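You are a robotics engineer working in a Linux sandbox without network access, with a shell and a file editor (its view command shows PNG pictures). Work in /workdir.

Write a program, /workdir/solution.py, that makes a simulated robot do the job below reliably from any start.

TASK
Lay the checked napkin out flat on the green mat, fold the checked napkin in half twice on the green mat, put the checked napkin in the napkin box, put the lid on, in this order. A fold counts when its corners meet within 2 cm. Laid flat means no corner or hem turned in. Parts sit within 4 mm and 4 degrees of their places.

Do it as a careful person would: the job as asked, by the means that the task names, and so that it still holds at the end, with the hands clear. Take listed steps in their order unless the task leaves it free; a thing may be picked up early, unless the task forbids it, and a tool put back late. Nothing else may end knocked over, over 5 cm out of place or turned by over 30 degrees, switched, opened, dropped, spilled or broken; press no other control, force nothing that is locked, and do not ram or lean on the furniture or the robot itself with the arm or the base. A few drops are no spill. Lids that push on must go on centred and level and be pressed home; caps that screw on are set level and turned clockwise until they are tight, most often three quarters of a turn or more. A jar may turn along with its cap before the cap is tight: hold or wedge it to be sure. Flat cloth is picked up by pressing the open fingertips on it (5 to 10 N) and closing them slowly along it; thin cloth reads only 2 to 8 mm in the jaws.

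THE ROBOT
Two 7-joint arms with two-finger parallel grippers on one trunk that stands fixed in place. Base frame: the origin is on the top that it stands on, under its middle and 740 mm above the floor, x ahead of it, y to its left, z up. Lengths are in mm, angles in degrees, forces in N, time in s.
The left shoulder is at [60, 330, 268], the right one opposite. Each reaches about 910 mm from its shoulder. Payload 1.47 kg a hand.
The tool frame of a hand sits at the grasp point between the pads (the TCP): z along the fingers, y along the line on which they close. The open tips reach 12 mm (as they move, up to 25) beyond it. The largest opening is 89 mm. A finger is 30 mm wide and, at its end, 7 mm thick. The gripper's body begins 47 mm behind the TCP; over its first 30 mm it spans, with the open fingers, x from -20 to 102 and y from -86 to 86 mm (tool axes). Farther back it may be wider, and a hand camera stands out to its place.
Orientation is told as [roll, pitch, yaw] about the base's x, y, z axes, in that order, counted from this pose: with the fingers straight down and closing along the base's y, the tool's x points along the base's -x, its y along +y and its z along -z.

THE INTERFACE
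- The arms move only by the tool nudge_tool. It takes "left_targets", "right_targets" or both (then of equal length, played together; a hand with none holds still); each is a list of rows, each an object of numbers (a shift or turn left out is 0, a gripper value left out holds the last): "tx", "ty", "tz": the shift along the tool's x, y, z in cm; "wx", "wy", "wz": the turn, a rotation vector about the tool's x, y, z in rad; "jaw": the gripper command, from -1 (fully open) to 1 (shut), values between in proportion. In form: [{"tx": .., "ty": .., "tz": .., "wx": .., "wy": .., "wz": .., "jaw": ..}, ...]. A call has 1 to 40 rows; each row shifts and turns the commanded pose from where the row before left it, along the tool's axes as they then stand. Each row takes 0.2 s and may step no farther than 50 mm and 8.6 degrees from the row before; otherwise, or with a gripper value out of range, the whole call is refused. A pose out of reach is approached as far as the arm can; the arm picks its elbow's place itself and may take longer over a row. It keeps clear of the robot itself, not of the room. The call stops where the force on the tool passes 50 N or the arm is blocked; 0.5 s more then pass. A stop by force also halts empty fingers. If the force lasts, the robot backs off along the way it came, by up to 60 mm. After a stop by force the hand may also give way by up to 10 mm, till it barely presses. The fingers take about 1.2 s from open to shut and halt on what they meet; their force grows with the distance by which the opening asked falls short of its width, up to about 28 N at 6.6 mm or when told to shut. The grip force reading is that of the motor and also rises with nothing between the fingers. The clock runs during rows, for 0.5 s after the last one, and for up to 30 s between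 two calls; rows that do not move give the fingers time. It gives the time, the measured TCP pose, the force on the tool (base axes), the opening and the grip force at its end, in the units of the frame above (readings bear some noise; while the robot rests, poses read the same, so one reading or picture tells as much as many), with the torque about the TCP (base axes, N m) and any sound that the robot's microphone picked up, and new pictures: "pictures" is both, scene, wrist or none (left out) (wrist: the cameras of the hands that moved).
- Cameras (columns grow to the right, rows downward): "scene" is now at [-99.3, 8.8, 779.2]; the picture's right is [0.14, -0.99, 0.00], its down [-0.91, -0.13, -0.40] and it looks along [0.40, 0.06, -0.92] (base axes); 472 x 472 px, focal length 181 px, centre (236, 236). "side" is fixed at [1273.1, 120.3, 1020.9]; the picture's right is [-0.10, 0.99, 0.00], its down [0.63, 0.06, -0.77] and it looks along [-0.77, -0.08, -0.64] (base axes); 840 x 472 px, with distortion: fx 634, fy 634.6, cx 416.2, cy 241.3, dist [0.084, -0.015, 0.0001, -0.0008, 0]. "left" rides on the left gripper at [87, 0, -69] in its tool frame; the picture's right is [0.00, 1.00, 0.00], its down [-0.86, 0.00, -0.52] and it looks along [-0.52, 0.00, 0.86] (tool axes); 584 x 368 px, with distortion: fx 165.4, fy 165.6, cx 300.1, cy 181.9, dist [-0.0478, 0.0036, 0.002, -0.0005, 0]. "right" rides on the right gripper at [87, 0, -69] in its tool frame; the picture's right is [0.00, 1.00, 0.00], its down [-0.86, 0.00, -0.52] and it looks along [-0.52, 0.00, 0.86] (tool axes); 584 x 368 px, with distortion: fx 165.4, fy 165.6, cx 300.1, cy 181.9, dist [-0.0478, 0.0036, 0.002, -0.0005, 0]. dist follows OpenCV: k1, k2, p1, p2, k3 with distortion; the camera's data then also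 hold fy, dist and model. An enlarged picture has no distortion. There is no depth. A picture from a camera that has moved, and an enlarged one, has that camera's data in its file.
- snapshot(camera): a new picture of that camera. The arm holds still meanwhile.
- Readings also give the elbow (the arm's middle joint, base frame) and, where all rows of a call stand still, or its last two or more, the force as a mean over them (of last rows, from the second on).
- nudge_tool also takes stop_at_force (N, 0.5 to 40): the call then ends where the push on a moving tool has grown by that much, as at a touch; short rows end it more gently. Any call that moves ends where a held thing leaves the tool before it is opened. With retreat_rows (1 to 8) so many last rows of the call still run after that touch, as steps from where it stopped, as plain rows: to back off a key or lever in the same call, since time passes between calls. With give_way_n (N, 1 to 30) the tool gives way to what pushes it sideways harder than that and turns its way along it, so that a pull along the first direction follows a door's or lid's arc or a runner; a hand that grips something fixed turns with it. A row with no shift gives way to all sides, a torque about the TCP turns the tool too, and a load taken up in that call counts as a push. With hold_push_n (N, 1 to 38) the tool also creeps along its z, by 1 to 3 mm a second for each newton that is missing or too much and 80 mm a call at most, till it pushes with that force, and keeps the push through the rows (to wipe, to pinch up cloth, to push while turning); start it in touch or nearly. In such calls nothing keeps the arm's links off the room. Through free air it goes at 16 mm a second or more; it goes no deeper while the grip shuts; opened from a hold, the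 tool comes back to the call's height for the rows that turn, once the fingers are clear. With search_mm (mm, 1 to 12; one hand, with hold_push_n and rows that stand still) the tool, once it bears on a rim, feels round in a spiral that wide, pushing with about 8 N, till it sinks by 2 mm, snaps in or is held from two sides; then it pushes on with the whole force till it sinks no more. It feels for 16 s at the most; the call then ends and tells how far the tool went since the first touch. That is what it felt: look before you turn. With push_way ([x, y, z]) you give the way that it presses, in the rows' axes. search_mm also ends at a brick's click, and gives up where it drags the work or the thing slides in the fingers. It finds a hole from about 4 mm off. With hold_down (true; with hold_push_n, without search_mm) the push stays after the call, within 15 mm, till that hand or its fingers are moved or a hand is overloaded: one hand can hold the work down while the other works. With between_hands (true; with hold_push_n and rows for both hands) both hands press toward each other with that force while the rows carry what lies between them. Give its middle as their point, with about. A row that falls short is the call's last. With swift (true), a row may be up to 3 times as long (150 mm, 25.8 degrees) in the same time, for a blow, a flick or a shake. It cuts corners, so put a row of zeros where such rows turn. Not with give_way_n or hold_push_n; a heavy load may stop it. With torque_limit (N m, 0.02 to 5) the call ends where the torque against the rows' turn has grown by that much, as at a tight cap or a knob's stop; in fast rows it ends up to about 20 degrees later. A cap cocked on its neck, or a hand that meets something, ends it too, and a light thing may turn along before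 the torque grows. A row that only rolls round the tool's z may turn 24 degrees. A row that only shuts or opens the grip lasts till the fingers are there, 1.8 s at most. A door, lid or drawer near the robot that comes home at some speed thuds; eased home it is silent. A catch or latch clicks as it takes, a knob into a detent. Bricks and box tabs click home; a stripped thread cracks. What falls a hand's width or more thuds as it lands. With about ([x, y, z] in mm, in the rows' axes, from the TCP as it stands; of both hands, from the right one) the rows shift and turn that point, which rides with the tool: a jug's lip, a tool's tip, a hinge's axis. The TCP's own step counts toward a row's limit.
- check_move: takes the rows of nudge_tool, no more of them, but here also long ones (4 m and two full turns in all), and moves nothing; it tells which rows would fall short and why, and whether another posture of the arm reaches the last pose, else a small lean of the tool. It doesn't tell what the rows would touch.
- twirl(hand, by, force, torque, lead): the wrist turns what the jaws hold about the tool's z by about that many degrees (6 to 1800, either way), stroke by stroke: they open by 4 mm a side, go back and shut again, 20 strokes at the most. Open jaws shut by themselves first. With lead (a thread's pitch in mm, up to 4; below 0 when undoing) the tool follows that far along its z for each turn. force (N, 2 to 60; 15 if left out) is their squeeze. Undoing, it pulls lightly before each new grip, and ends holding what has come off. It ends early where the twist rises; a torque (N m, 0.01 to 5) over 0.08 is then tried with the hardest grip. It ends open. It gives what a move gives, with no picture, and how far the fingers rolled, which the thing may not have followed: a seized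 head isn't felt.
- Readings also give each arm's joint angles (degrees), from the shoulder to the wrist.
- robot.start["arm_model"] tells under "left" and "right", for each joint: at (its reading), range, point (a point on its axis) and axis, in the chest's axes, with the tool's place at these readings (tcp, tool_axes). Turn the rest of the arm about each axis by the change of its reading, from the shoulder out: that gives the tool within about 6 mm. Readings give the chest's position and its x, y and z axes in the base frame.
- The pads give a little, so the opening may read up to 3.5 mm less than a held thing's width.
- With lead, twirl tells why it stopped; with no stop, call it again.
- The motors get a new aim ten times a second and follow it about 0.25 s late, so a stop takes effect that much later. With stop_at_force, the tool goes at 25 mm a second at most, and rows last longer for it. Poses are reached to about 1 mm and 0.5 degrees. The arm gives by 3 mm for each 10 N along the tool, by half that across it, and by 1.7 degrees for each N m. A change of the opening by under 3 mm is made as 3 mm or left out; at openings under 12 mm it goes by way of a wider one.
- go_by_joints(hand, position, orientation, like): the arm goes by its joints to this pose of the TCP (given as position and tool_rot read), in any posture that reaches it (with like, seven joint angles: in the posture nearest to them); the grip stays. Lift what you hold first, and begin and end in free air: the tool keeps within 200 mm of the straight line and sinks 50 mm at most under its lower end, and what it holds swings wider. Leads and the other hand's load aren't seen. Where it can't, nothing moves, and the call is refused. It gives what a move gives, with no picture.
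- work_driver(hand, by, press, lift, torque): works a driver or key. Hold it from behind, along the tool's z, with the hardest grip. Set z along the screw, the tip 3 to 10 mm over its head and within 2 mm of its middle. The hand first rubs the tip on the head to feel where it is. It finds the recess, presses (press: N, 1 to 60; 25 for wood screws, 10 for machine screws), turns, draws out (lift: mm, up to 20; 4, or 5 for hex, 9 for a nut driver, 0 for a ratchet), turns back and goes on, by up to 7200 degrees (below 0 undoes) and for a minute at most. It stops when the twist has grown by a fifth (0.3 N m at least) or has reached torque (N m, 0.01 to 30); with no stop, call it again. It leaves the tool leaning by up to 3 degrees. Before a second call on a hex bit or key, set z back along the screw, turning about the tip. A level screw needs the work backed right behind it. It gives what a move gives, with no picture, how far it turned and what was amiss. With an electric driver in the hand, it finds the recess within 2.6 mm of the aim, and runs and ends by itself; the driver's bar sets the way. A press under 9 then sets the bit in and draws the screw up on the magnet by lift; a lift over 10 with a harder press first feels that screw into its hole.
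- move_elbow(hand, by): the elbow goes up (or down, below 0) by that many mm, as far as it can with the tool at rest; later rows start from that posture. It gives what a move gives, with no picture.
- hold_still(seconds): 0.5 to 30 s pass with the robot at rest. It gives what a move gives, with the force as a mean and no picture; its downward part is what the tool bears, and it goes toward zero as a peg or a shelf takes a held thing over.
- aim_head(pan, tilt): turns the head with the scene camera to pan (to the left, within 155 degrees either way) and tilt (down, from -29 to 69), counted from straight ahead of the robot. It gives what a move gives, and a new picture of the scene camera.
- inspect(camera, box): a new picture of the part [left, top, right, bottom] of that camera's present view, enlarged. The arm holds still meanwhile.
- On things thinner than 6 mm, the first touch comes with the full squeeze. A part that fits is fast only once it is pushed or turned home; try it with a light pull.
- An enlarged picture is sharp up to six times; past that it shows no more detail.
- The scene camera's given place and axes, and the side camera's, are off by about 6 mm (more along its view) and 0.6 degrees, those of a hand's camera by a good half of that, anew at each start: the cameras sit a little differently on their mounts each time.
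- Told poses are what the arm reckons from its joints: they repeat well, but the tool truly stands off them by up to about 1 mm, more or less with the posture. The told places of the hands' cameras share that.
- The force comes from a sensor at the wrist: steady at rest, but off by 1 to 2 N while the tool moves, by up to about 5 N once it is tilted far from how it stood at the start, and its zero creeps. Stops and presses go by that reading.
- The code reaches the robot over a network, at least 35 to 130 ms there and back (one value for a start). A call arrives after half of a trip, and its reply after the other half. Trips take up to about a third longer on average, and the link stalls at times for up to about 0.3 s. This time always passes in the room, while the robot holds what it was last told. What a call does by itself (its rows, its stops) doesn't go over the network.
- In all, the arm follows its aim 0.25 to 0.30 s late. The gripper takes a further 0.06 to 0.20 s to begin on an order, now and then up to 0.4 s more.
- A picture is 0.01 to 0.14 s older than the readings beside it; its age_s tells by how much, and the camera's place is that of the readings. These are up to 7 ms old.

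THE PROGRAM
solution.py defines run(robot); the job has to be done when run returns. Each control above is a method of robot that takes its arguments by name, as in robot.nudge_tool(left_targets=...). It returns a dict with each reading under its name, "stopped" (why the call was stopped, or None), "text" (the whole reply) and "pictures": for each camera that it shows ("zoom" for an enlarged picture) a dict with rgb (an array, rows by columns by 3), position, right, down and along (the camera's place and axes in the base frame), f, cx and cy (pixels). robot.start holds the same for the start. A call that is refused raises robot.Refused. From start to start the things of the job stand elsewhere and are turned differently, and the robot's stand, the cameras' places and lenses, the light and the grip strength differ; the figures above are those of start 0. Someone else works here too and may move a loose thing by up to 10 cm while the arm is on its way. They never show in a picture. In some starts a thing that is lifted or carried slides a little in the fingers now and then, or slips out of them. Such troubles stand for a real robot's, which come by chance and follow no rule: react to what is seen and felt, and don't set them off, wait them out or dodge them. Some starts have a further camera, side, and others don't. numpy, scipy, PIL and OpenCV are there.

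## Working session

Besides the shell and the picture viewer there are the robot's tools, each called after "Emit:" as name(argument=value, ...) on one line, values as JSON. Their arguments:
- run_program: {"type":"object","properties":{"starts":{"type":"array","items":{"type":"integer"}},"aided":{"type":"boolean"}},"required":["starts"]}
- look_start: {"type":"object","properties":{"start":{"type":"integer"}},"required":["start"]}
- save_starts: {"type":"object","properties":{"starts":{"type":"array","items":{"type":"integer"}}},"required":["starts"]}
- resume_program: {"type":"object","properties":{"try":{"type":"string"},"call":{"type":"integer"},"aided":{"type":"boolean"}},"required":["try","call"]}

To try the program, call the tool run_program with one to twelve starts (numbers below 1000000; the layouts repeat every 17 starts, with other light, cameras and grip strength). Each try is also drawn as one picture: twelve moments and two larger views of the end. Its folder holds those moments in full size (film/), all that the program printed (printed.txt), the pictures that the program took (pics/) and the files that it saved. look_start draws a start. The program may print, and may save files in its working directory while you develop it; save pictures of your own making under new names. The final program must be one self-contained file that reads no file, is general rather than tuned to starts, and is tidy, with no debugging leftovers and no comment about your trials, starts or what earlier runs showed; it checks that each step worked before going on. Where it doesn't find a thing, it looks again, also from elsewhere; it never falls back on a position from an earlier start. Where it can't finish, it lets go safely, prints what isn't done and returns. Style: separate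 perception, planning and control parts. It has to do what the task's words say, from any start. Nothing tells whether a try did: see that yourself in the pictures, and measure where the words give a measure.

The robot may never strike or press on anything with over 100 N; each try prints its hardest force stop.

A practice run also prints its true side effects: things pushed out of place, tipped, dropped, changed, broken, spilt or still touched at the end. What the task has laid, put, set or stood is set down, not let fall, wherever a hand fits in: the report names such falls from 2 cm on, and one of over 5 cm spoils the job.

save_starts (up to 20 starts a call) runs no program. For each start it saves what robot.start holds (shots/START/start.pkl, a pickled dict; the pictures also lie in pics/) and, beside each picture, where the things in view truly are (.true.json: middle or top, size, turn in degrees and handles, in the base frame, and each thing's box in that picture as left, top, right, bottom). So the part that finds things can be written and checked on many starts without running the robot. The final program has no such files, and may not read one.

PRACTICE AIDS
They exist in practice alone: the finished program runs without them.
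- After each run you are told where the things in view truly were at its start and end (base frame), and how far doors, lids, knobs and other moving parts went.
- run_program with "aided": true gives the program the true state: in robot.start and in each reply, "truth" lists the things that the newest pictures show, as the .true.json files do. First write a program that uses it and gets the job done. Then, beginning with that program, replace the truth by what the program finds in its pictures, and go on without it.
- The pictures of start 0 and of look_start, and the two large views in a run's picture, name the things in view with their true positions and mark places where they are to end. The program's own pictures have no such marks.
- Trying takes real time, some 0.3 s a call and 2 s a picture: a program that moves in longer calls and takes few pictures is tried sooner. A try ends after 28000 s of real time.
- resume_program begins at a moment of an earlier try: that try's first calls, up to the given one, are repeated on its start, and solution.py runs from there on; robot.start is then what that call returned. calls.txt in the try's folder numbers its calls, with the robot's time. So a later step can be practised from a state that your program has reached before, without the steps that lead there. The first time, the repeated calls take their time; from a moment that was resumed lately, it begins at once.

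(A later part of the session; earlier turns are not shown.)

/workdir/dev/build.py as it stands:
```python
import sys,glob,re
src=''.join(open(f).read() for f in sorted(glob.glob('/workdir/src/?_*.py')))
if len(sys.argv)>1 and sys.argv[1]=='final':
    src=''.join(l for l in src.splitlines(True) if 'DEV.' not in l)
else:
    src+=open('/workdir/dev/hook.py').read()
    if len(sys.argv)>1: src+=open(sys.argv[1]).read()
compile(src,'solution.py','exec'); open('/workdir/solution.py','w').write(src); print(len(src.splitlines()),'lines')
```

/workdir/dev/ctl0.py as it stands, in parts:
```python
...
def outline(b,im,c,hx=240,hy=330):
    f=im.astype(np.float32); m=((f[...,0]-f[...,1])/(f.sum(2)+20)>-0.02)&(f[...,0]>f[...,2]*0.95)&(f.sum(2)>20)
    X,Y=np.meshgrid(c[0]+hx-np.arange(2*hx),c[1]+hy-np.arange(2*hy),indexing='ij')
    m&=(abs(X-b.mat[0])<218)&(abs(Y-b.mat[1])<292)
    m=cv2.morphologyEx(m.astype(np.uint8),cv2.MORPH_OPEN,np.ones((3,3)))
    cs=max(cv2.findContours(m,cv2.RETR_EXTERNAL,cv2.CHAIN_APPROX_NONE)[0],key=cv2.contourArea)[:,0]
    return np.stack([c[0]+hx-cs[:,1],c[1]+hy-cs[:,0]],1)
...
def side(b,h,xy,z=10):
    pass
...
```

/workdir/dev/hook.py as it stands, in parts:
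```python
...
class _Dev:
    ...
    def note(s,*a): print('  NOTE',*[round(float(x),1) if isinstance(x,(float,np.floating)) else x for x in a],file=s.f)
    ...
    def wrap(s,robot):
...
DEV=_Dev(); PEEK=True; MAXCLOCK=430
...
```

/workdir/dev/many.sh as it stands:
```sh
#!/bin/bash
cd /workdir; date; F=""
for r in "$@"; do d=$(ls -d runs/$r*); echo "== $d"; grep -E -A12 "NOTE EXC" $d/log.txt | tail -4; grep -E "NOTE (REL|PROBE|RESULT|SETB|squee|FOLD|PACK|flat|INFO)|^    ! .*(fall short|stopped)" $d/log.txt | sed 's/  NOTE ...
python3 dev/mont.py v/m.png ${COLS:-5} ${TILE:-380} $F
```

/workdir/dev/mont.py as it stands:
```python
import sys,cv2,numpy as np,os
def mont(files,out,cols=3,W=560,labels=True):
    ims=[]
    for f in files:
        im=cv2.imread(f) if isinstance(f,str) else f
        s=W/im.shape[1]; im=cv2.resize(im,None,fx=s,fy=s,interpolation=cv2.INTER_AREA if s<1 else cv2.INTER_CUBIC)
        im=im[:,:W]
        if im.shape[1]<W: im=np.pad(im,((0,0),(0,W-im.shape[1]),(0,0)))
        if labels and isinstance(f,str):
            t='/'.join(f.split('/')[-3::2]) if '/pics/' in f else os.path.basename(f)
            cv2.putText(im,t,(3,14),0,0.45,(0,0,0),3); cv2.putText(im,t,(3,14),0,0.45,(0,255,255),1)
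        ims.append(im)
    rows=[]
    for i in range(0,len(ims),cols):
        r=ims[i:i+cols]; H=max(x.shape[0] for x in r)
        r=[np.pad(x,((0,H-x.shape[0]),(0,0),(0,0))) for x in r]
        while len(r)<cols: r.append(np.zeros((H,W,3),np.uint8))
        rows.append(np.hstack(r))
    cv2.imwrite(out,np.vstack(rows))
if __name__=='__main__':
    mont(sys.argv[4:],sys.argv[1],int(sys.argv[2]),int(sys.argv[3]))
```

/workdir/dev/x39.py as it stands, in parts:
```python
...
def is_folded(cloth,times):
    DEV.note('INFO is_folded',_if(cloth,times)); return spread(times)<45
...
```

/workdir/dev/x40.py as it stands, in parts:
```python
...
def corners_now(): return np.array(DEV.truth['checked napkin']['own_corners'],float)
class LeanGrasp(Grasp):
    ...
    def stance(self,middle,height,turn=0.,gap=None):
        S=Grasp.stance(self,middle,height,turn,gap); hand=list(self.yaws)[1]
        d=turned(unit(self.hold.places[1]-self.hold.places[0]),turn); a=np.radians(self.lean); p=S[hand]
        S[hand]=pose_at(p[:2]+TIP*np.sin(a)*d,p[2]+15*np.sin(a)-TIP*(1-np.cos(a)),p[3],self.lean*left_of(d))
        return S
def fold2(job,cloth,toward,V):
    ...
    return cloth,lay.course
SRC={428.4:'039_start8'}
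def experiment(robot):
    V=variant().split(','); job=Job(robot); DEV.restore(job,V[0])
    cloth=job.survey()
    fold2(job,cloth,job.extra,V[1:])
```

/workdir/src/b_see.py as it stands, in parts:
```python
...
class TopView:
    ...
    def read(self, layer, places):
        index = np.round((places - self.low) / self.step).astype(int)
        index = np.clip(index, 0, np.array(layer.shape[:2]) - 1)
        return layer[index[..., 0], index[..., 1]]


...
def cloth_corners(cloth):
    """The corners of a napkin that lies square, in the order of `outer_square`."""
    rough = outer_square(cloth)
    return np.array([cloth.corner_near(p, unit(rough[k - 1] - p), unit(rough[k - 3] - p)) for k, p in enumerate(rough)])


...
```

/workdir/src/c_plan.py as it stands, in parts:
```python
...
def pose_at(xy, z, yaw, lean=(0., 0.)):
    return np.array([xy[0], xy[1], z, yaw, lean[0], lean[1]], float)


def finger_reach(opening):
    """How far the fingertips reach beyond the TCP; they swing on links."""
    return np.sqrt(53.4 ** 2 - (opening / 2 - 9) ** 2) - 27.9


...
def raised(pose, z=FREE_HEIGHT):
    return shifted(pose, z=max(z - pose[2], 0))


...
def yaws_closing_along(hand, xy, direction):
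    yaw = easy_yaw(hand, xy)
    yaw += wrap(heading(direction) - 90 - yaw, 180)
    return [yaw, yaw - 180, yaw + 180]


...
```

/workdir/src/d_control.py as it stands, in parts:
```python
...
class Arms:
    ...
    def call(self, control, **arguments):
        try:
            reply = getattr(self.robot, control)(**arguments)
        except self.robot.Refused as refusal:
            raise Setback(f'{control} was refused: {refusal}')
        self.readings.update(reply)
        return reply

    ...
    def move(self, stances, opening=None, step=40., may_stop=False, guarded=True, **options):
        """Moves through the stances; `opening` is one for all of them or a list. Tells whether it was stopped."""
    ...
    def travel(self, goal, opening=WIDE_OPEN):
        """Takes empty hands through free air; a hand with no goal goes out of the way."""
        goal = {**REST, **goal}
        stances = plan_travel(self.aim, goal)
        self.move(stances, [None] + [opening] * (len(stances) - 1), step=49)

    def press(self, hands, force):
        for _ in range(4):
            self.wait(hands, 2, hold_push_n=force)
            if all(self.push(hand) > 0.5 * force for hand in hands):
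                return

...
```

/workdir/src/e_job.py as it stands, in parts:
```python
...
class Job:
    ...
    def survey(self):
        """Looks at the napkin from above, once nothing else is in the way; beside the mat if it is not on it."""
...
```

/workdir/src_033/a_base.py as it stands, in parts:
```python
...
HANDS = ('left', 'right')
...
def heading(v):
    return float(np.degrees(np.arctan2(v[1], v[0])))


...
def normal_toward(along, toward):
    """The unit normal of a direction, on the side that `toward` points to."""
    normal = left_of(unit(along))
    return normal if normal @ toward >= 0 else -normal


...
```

View /workdir/v/m.png

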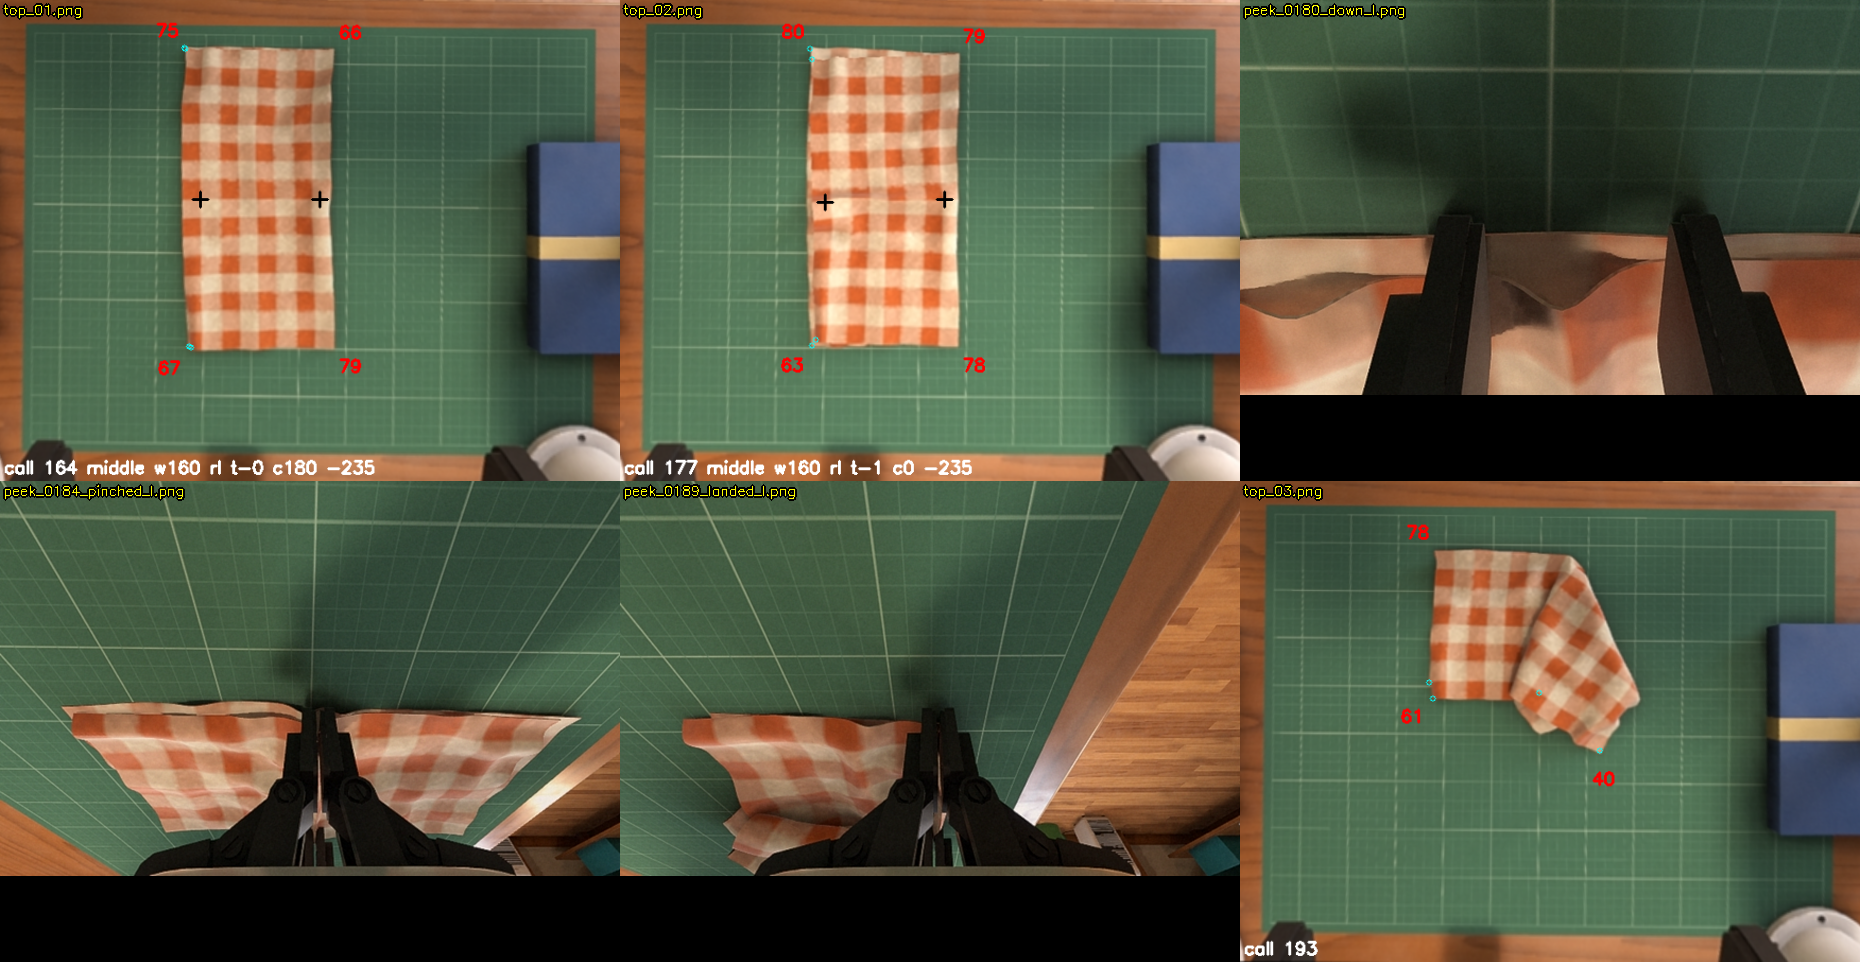

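```bash
cd /workdir; python3 - <<'EOF'
s=open('dev/x40.py').read()
s=s.replace("SRC={428.4","""def nudge(job,cloth,course,side,to,back):
    a=job.arms; Q=cloth_corners(cloth)
    def rep(tag):
        C=corners_now()[DEV.order]; D=np.linalg.norm(C[:,None]-C,axis=-1)
        DEV.note('REL',tag,np.round(np.c_[(C[:,:2]-o)@-course,(C[:,:2]-o)@side,C[:,2]]).astype(int).tolist(),'spread',D.max())
    o=max(Q,key=lambda q:q@(course+side)); rep('start')
    pts=cloth.outline[(cloth.outline-o)@side>-45]; far=((pts-o)@-course).max()
    DEV.note('INFO far',far)
    hand='left' if side[1]>0 else 'right'; other=[h for h in HANDS if h!=hand][0]
    def at(h,run,z,opening):
        xy=o-run*course-24*side
        yaw=min(yaws_closing_along(h,xy,course),key=lambda y:abs(wrap(y+180-heading(side if h==hand else -side))))
        return pose_at(xy,finger_reach(opening)+z,yaw)
    a.travel({hand:raised(at(hand,far+16,0,0))},0)
    a.move([{hand:at(hand,far+16,20,0)},{hand:at(hand,far+16,2.5,0)}],step=25); a.press([hand],2)
    a.move([a.stance([hand],(far+16-7-to)*course)],step=3); 
    z=a.call('inspect',camera=hand,box=[170,110,430,290]); cv2.imwrite(f'peek_{DEV.n+DEV.base:04d}_nudge_l.png',z['pictures']['zoom']['rgb'][:,:,::-1]); rep('pushed')
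    a.move([a.stance([hand],-8*course),a.stance([hand],-10*course,30)],step=8)
    cloth=job.survey(); rep('after'); is_folded(cloth,2)
    return cloth
SRC={428.4""")
s=s.replace("    fold2(job,cloth,job.extra,V[1:])","""    toward=job.extra; cloth,course=fold2(job,cloth,toward,V[1:])
    if V[-1].startswith('n'): nudge(job,cloth,course,normal_toward(course,-toward),float(V[-1][1:]),False)""")
open('dev/x40.py','w').write(s)
EOF
python3 dev/build.py dev/x40.py; echo "039_start8,tow,45,18,10,40,n152" > dev/variants.txt
```

```text
2090 lines
```

Emit:
resume_program(try="039_start8", call=159, aided=true)

```text
start 8: the program ran to its end; ended at 320 s after 27 calls; force stops 0; side effects: none; picture: runs/056_start8/film.png
truly, at the start (base frame, mm): checked napkin middle [383.0, -50.0, 22.0], its own corners [[463.0, -90.0, 1.0], [407.0, 15.0, 1.0], [423.0, -12.0, 23.0], [300.0, -149.0, 12.0]], 18% lying open; green mat top [315.0, -50.0, 0.0], turned 90.0 degrees; napkin box top [309.0, 169.0, 4.0], turned -151.0 degrees; napkin box middle [309.0, 169.0, 20.0], turned -151.0 degrees; bow lid middle [294.0, -331.0, 22.0], turned 148.0 degrees
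truly, at the end (base frame, mm): checked napkin middle [407.0, 3.0, 5.0], its own corners [[465.0, 84.0, 6.0], [476.0, 76.0, 2.0], [480.0, 84.0, 9.0], [474.0, 84.0, 9.0]], 26% lying open; green mat top [315.0, -50.0, 0.0], turned 90.0 degrees; napkin box top [312.0, 380.0, 4.0], turned -180.0 degrees; napkin box middle [312.0, 380.0, 20.0], turned -180.0 degrees; bow lid middle [312.0, -384.0, 22.0], turned -179.0 degrees; teal t-shirt middle [169.0, -623.0, 36.0], its own corners (two of the hem, then the upper outer ends) [[165.0, -544.0, 5.0], [173.0, -616.0, 5.0], [71.0, -672.0, 5.0], [246.0, -568.0, 5.0]], the middle of its top edge [146.0, -707.0, 9.0], 20% lying open; washing tub middle [160.0, -620.0, 35.0], turned 180.0 degrees
se,-toward),float(V[-1][1:]),False)
                              ~~~~~^^^^^^^^^^^^^^^^^^^^^^^^^^^^^^^^^^^^^^^^^^^^^^^^^^^^^^^^^^^^^^^^^^^^^^^
  File "solution.py", line 2078, in nudge
    a.travel({hand:raised(at(hand,far+16,0,0))},0)
    ~~~~~~~~^^^^^^^^^^^^^^^^^^^^^^^^^^^^^^^^^^^^^^
  File "solution.py", line 1305, in travel
    self.move(stances, [None] + [opening] * (len(stances) - 1), step=49)
    ~~~~~~~~~^^^^^^^^^^^^^^^^^^^^^^^^^^^^^^^^^^^^^^^^^^^^^^^^^^^^^^^^^^^
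  File "solution.py", line 1282, in move
    raise Setback(stopped)
<run_path>.Setback: the left hand fell short of its aim
```

```bash
cd /workdir; dev/many.sh 056; python3 dev/mont.py v/m.png 3 620 $(ls -tr runs/056*/top_* runs/056*/peek_* | grep -E "tent|nudge|pinched_l|landed|top_0[23]")
```

```text
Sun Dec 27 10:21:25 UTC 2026
== runs/056_start8
    ~~~~~~~~^^^^^^^^^^^^^^^^^^^^^^^^^^^^^^^^^^^^^^
  File "solution.py", line 1305, in travel
    self.move(stances, [None] + [opening] * (len(stances) - 1), step=49)
    ~~~~~~~~~^^^^^^^^^^^^^^^^^^^^^^^^^^^^^^^^^^^^^^^^^^^^^^^^^^^^^^^^^^^
INFO variant 039_start8,tow,45,18,10,40,n152
before [[-156,74,1],[-155,76,1],[159,78,4],[160,79,3]]
tent [[-137,71,2],[-137,75,1],[138,65,4],[143,67,3]]
INFO straddle 2.7
INFO openings [1.7,2.7]
pinched [[-113,81,2],[-115,83,1],[110,79,5],[116,81,4]]
hang [[219,72,49],[226,74,39],[246,72,50],[245,70,38]]
landed [[131,84,6],[143,75,2],[140,84,9],[146,84,10]]
end [[132,84,6],[143,76,2],[141,84,9],[147,84,9]]
RESULT [6,9,11,11,14,15] top 19.0
FOLD 2 [157.6 162.4 163.8 167.9] 6.9 [ 2.8 10.1  4.   2.9]
start [[151,9,6],[162,1,2],[160,9,9],[166,9,9]] spread 15.3
INFO far 172.5
```

View /workdir/v/m.png

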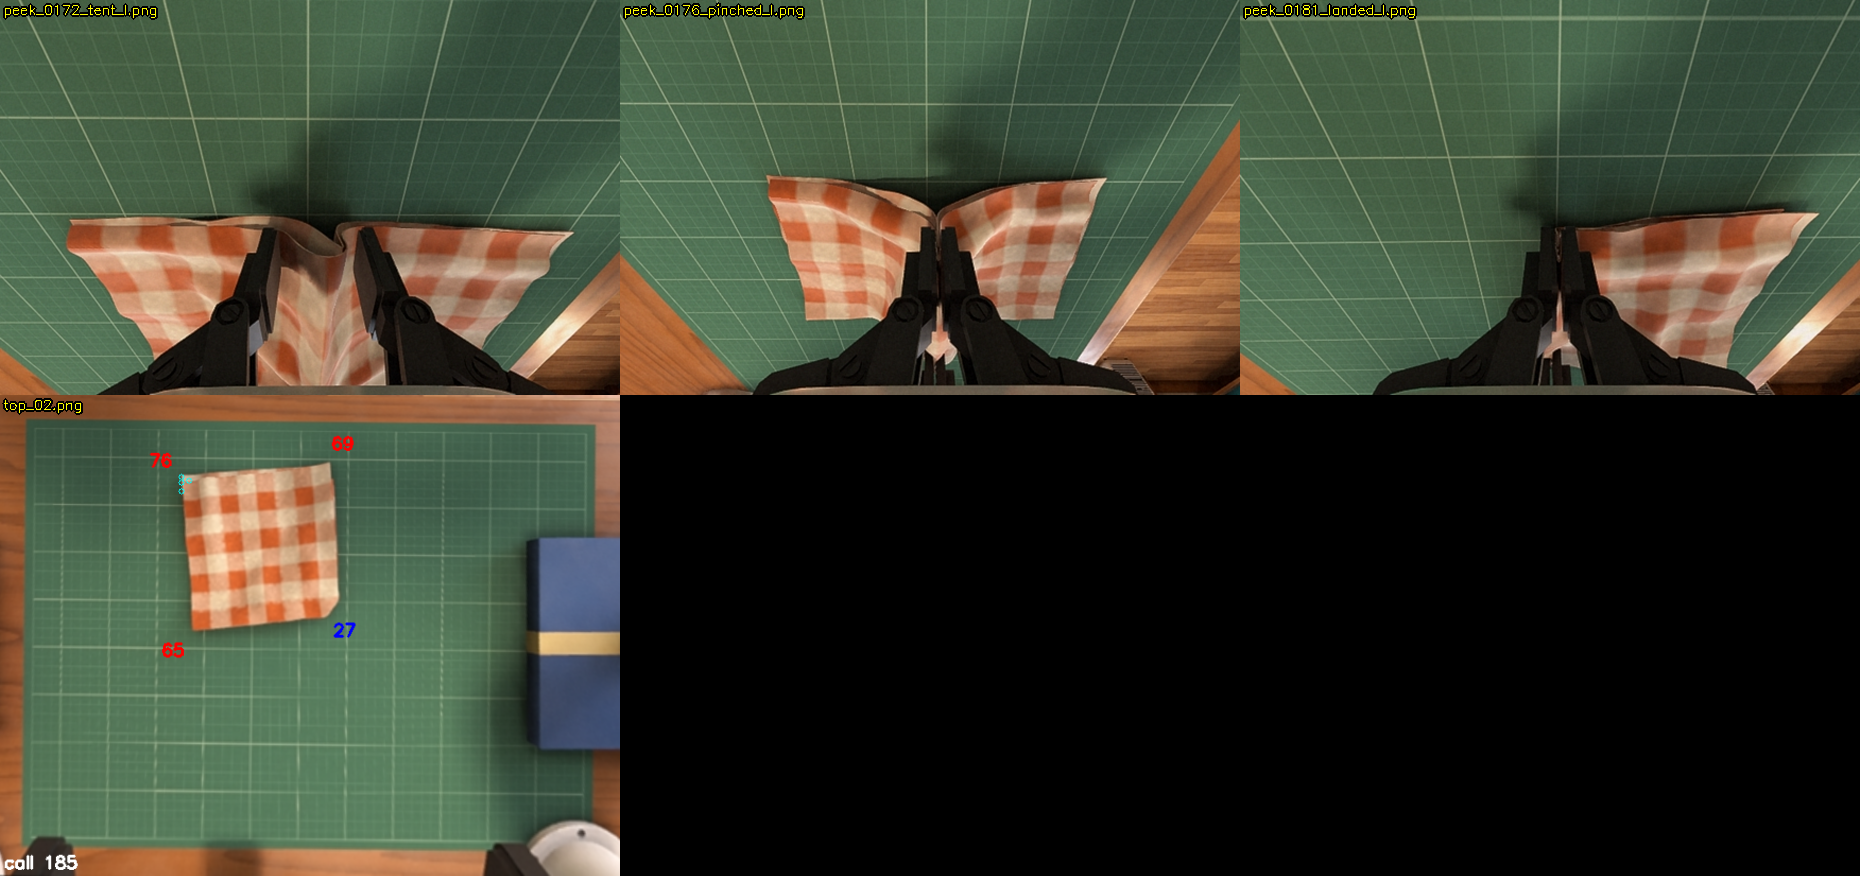

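```bash
cd /workdir; wc -l src/*.py; cat src/e_job.py
```

```text
  108 src/a_base.py
  469 src/b_see.py
  613 src/c_plan.py
  216 src/d_control.py
  387 src/e_job.py
 1793 total


# ======================================================================================
# The job
# ======================================================================================

OWN_HAND = {'box': 'left', 'lid': 'right'}
STEPS = ('lay the napkin flat', 'fold it in half', 'fold it in half again', 'put it in the box', 'put the lid on')
HEAD_TURNS = ((0, 58), (25, 55), (-25, 55), (0, 40))


class Job:
    def __init__(self, robot):
        self.arms = Arms(robot)
        self.eyes = Eyes(self.arms)
        self.mat = None
        self.blocks = {}
        self.homes = {}
        self.history = []
        self.done = 0

    # ----- looking --------------------------------------------------------------------

    def search(self, find):
        """What a finder makes of the head camera's pictures, tried with the head turned several ways."""
        self.arms.travel({})
        for pan, tilt in HEAD_TURNS:
            found = find(self.eyes.turn_head(pan, tilt))
            if found is not None:
                return found
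        found = find(self.view_from('right', survey_pose(np.array([420., -60.]))))
        if found is None:
            raise GiveUp('something that the job needs is not to be seen')
        return found

    def view_from(self, hand, pose):
        self.arms.travel({hand: pose})
        return self.eyes.snapshot(hand)

    def picture_of(self, block, hand, view):
        return self.eyes.close_up(hand, replace(block, side=block.side + 50).vertices(), view).picture

    def locate(self, name, hand, yaw=None):
        """Measures the box or the lid from straight above, following it if it has been moved."""
        for attempt in range(5):
            block = self.blocks[name]
            view = self.view_from(hand, hover_pose(hand, block.centre, 230, yaw))
            rough = find_blocks(view).get(name)
            fitted = rough and fit_block([self.picture_of(rough, hand, view)], rough, self.eyes.mounts[hand])
            if fitted:
                found = fitted[0]
            else:
                found = rough or self.search(lambda seen: find_blocks(seen).get(name))
            self.blocks[name] = replace(found, yaw=block.yaw + wrap(found.yaw - block.yaw, 90))
            DEV.note('locate', name, bool(fitted), self.blocks[name])
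            if fitted and length(found.centre - block.centre) < 40:
                return self.blocks[name]
        raise Setback(f'the {name} could not be measured')

    def calibrate(self, name):
        """Finds how a hand's camera sits on its mount, from views of a block at several turns and heights."""
        hand = OWN_HAND[name]
        for attempt in range(3):
            block = self.locate(name, hand)
            middle = easy_yaw(hand, block.centre)
            poses = [hover_pose(hand, block.centre + shift, z, middle + turn) for shift, z, turn in
                     (((50, 0), 340, 75), ((0, 0), 190, 75), ((0, 0), 190, -75), ((-40, 0), 340, -75))]
            pictures = [self.picture_of(block, hand, self.view_from(hand, pose)) for pose in poses]
            fitted = fit_block(pictures, replace(block, side=(BOX if name == 'box' else LID).side),
                               self.eyes.mounts[hand], calibrate=True, reaches=(12, 6, 3, 3))
            DEV.note('calibrate', name, fitted)
            if fitted and length(fitted[0].centre - block.centre) < 12:
                self.blocks[name], self.eyes.mounts[hand] = fitted
                return

    def survey(self):
        """Looks at the napkin from above, once nothing else is in the way; beside the mat if it is not on it."""
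        for shift in ((0, 0), (-30, -120), (-30, 100)):
            pose = survey_pose(work_centre(self.mat) + shift)
            view = self.view_from('right', pose)
            for name, block in intruders(find_blocks(view), self.blocks, self.mat).items():
                DEV.note('MOVED', name, block)
                self.blocks[name] = block
                self.park(name)
                view = self.view_from('right', pose)
            cloth = self.cloth_within('right', self.mat.low - 30, self.mat.high + 30, view)
            if cloth:
                return cloth
        box = self.blocks['box'].centre
        view = self.view_from('left', hover_pose('left', box - [60, 80], 370))
        cloth = self.cloth_within('left', np.array([150, box[1] - 330]), box + 250, view)
        if not cloth:
            raise GiveUp('the napkin is not to be seen')
        return cloth

    def cloth_within(self, hand, low, high, view=None, least=0.1):
        rim = at_height(list(itertools.product(*zip(low, high))), 0)
        cloth = find_cloth(self.eyes.close_up(hand, rim, view), self.mat, window=(low, high))
        DEV.show(cloth) if cloth else None
        return cloth if cloth and cloth.share > least else None

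    # ----- box and lid ----------------------------------------------------------------

    def take(self, name, hand, grip):
        opening = 26 if name == 'box' else 72
        self.arms.travel({hand: raised(grip)}, opening)
        self.arms.move([{hand: shifted(grip, z=32 if name == 'box' else 20)}])
        self.arms.move([{hand: grip}], step=5, stop_at_force=8)
        self.arms.wait([hand], opening=0)
        if not self.arms.holds(hand) or (self.arms.opening(hand) > 30) != (name == 'lid'):
            raise Setback(f'the grip on the {name} failed')

    def release(self, hand):
        self.arms.wait([hand], opening=min(self.arms.opening(hand) + 24, WIDE_OPEN), may_stop=True)
        self.arms.move([{hand: raised(self.arms.aim[hand])}], step=25, may_stop=True)

    def set_down(self, hand):
        """Lowers the box or the lid, if a hand still holds it, until it stands, and lets go."""
        self.arms.wait([hand], 3, may_stop=True)
        pose = self.arms.aim[hand]
        if self.arms.holds(hand) and self.arms.squeezes(hand):
            self.arms.move([{hand: pose_at(pose, 38, pose[3])}], step=3, may_stop=True, stop_at_force=3)
        self.release(hand)

    def carry(self, name, hand, goal, obstacles=(), cloth=None):
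        """Brings the box or the lid to a goal, just clear of the table, and sees that it got there."""
        for attempt in range(6):
            try:
                block = self.locate(name, hand)
                if length(block.centre - goal.centre) < 12 and abs(block.yaw - goal.yaw) < 5:
                    return
                others = [b.corners() for other, b in self.blocks.items() if other != name]
                route = plan_route(block, goal, others + list(obstacles), self.mat)
                poses = route and plan_carry(name, block, route, hand, cloth)
                if not poses:
                    raise GiveUp(f'there is no way to carry the {name}')
                self.take(name, hand, poses[0])
                self.homes.setdefault(name, block)
                try:
                    self.arms.move([{hand: shifted(pose, z=8)} for pose in poses], step=30)
                    self.arms.move([{hand: poses[-1]}], step=3, may_stop=True, stop_at_force=3)
                finally:
                    self.blocks[name] = carried(block, poses[0], self.arms.aim[hand])
                self.release(hand)
            except Setback as setback:
                DEV.note('SETBACK', setback)
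                self.set_down(hand)
        raise GiveUp(f'the {name} could not be moved')

    def park(self, name, cloth=None):
        """Puts the box or the lid on a free place beside the work."""
        hand, block = OWN_HAND[name], self.blocks[name]
        view = self.view_from(hand, hover_pose(hand, block.centre, 340))
        places, own = parking_places(name, block, self.mat), replace(block, side=260).corners()
        free = [p for p in places if clutter(view, replace(p, side=p.side + 50).corners(), own) < 0.03]
        self.carry(name, hand, free[0] if free else max(places, key=lambda p: p.centre[0]), cloth=cloth)

    def clear_mat(self):
        self.mat = self.search(find_mat)
        for name in OWN_HAND:
            self.blocks[name] = self.search(lambda view: find_blocks(view).get(name))
        for name in OWN_HAND:
            self.calibrate(name)
        overview = self.view_from('right', survey_pose(work_centre(self.mat)))
        self.mat = find_mat(overview) or self.mat
        DEV.note('mat', self.mat)
        for name in OWN_HAND:
            self.park(name, find_cloth(overview, self.mat))

    # ----- laying flat ----------------------------------------------------------------

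    def let_go(self):
        """Lowers whatever cloth the hands still hold onto the mat, opens them and lifts them clear."""
        arms, anyway = self.arms, dict(may_stop=True, guarded=False)
        holding = [hand for hand in HANDS if arms.opening(hand) < 12 and arms.holds(hand) and arms.aim[hand][2] > 45]
        empty = [hand for hand in HANDS if hand not in holding]
        if empty:
            arms.wait(empty, 2, max(30, *map(arms.opening, empty)), **anyway)
            arms.move([{hand: raised(arms.aim[hand]) for hand in empty}], **anyway)
        if holding:
            if empty:
                arms.move(plan_travel(arms.aim, {**arms.aim, empty[0]: REST[empty[0]]}), **anyway)
            middle = np.mean([arms.aim[hand][:2] for hand in holding], 0)
            shift = np.clip(middle, work_centre(self.mat) - 70, work_centre(self.mat) + 70) - middle
            over = arms.stance(holding, shift)
            arms.move([over, {hand: pose_at(pose, TIP + 12, pose[3]) for hand, pose in over.items()}], step=25, **anyway)
            arms.wait(holding, 2, 30, **anyway)
            arms.move([{hand: raised(arms.aim[hand]) for hand in holding}], **anyway)

    def approach(self, lays, opening=None):
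        """Brings the hands over the grasp of the first of the lays that the robot can carry out."""
        for lay in itertools.islice(lays, 12):
            start = lay.grasp.start
            try:
                self.arms.travel(lifted(start, FREE_HEIGHT - TIP), opening or PINCH_OPENINGS[lay.hold.kind])
            except Setback as setback:
                DEV.note('SETBACK approach', setback)
                continue
            if self.arms.reaches([start] + lay.lift() + lay.stances()):
                DEV.plan(lay)
                return lay
        raise Setback('the napkin is out of reach')

    def lay_out(self, lay):
        """Lifts the napkin by a hold, draws it taut between the hands and trails it out on the mat."""
        arms, hands = self.arms, lay.grasp.yaws
        arms.pinch(lay.grasp.start, lay.hold.kind)
        arms.move(lay.lift())
        gap = arms.stretch(lay.hold.width - 2 * INSET + 14) if len(hands) == 2 else arms.wait(hands, 3)
        DEV.note('gap', lay.grasp.gap, '->', gap)
        arms.move(lay.stances(gap), step=25)
        if lay.hold.kind == 'hem':
            arms.smooth_out(hands, 25 * lay.course)
        else:
            arms.move([arms.stance(hands)] * 3 + [arms.stance(hands, z=40)], PINCH_OPENINGS[lay.hold.kind], step=15)
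        self.history.append(lay)

    def lay_flat(self):
        """Unfolds the napkin until it lies flat on the mat, and gives it as it then lies."""
        touches = setbacks = 0
        for attempt in range(30):
            try:
                cloth = self.survey()
                DEV.stage(self, 'unfold')
                flaw = unevenness(cloth)
                if flaw <= max(touches - 2, 0) and self.mat.margin(outer_square(cloth)) > 0:
                    return cloth
                touches += flaw < 30
                holds = unfolding_holds(cloth, self.blocks, self.history)
                self.lay_out(self.approach(plan_unfolding(holds[setbacks % len(holds):], self.mat)))
                setbacks = 0
            except Setback as setback:
                DEV.note('SETBACK', setback)
                setbacks += 1
                self.let_go()
        raise GiveUp('the napkin would not lie flat')

    # ----- folding --------------------------------------------------------------------

    def hang_and_lay(self, lay):
        """Lifts the napkin until both halves hang, trails it onto the mat and looks at it."""
        self.arms.move(lay.lift(), step=25)
        self.arms.wait(HANDS, 3)
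        DEV.corners(self, lay, 'hang')
        self.arms.move(lay.stances(), step=15)
        DEV.corners(self, lay, 'landed')
        self.arms.let_fall_outward(HANDS, -lay.course)
        return self.survey()

    def fold_once(self, cloth):
        """Gives the folded napkin and the way from its hems to its crease."""
        lay = self.approach(first_folds(cloth, self.mat, self.blocks))
        DEV.corners(self, lay, 'before')
        self.arms.pinch(lay.grasp.start, 'middle')
        DEV.corners(self, lay, 'pinched')
        cloth = self.hang_and_lay(lay)
        DEV.corners(self, lay, 'end')
        DEV.stage(self, 'folded once', lay.course)
        if not is_folded(cloth, 1):
            raise Setback('the first fold is askew')
        return cloth, lay.course

    def fold_again(self, cloth, toward_crease):
        """A pinch at the crease raises both layers into a ridge, whose far end the other hand then takes."""
        lay = self.approach(second_folds(cloth, toward_crease, self.mat, self.blocks))
        at_crease, at_hems = ({hand: pose} for hand, pose in lay.grasp.start.items())
        DEV.corners(self, lay, 'before')
        self.arms.pinch(at_crease, 'middle')
        self.arms.move([lifted(at_crease, 50)], step=10)
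        DEV.corners(self, lay, 'tent')
        self.arms.straddle(at_hems, 44, 5)
        self.arms.move([lifted(lay.grasp.start, 50)], step=12)
        DEV.corners(self, lay, 'pinched')
        cloth = self.hang_and_lay(lay)
        DEV.corners(self, lay, 'end')
        DEV.stage(self, 'folded twice', lay.course)
        if not is_folded(cloth, 2):
            raise Setback('the second fold is askew')
        return cloth, lay.course

    # ----- packing --------------------------------------------------------------------

    def pack(self, cloth, toward_crease):
        box = self.locate('box', 'left')
        lay = self.approach(plan_packing(cloth, toward_crease, box), BITE + 10)
        DEV.corners(self, lay, 'before')
        self.arms.scoop(lay.grasp)
        DEV.corners(self, lay, 'pinched')
        self.arms.move(lay.lift(), step=30)
        DEV.corners(self, lay, 'hang')
        self.arms.move(lay.stances(), step=15)
        DEV.corners(self, lay, 'landed')
        self.arms.let_fall_outward(lay.grasp.yaws, -lay.course)
        box = self.locate('box', 'left')
        view = self.view_from('left', hover_pose('left', box.centre - 87 * unit(box.centre - SHOULDER['left']), 260))
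        DEV.stage(self, 'packed')
        DEV.save(view, 'packed')
        DEV.corners(self, lay, 'end')
        if not lies_in_box(view, box):
            raise Setback('the napkin does not lie folded in the box')

    def fold_and_pack(self):
        for attempt in range(4):
            try:
                self.done = 0
                cloth = self.lay_flat()
                self.done, self.history = 1, []
                cloth, toward_crease = self.fold_once(cloth)
                self.done = 2
                cloth, toward_crease = self.fold_again(cloth, toward_crease)
                self.done = 3
                self.pack(cloth, toward_crease)
                self.done = 4
                return
            except Setback as setback:
                DEV.note('SETBACK round', setback)
                self.let_go()
        raise GiveUp('the napkin would not stay as it was laid')

    # ----- closing the box ------------------------------------------------------------

    def lid_in_hand(self, hand, lid, grip):
        """Measures where the lid hangs in the fingers."""
        pose = self.arms.measured(hand)
        rise = pose[2] - grip[2]
        expected = replace(carried(lid, grip, pose), foot=rise, top=LID.top + rise)
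        fitted = fit_block([self.eyes.snapshot(hand).picture], expected, self.eyes.mounts[hand], reaches=(14, 6, 3))
        DEV.note('in hand', expected.centre, expected.yaw, fitted and (fitted[0].centre, fitted[0].yaw))
        return fitted[0] if fitted else expected

    def put_lid_on(self, hand):
        """Tells whether the lid went home; if it did not, it is put back on the table."""
        arms, box, lid = self.arms, self.locate('box', hand), self.locate('lid', hand)
        plan = plan_capping(lid, box, hand)
        if plan is None:
            raise Setback('the lid is out of reach')
        grip, seat = plan
        self.take('lid', hand, grip)
        route = [{hand: shifted(riding_pose(grip, lid, place), z=z)} for place, z in plan_lid_route(lid, seat, box, self.mat)]
        try:
            arms.move(route + route[-1:], step=25)
        finally:
            self.blocks['lid'] = carried(lid, grip, arms.aim[hand])
        over = riding_pose(arms.measured(hand), self.lid_in_hand(hand, lid, grip), seat)
        arms.move([{hand: over}])
        arms.move([{hand: pose_at(over, grip[2] + 15, over[3])}], step=3, may_stop=True, stop_at_force=6)
        for force in (8, 18):
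            arms.wait([hand], 5, hold_push_n=force)
            DEV.note('skirt', arms.measured(hand)[2] - grip[2])
        seated = arms.measured(hand)[2] - grip[2] < 25
        if not seated:
            arms.move([{hand: over}] + route[::-1], step=25)
            arms.move([{hand: grip}], step=3, may_stop=True, stop_at_force=3)
            self.blocks['lid'] = lid
        self.release(hand)
        return seated

    def close_box(self):
        """Brings the box back to where it stood and puts the lid on, handing the lid over if need be."""
        self.carry('box', 'left', self.homes.get('box', self.blocks['box']))
        DEV.stage(self, 'box home')
        for attempt in range(7):
            hand = next((h for h in HANDS[::-1] if plan_capping(self.blocks['lid'], self.blocks['box'], h)), None)
            try:
                if hand is None:
                    self.carry('lid', 'right', relay_place(self.blocks['lid'], self.blocks['box'], self.mat))
                elif self.put_lid_on(hand):
                    self.done = 5
                    return
            except Setback as setback:
                DEV.note('SETBACK lid', setback)
                self.set_down(hand or 'right')
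        raise GiveUp('the lid would not go on')


def run(robot):
    job = Job(robot)
    try:
        job.clear_mat()
        job.fold_and_pack()
        job.close_box()
        job.arms.travel({})
    except (Setback, GiveUp) as reason:
        DEV.note('TROUBLE', reason)
        job.let_go()
        if job.done < len(STEPS):
            print(f'Not done: {", ".join(STEPS[job.done:])}; {reason}.')
```

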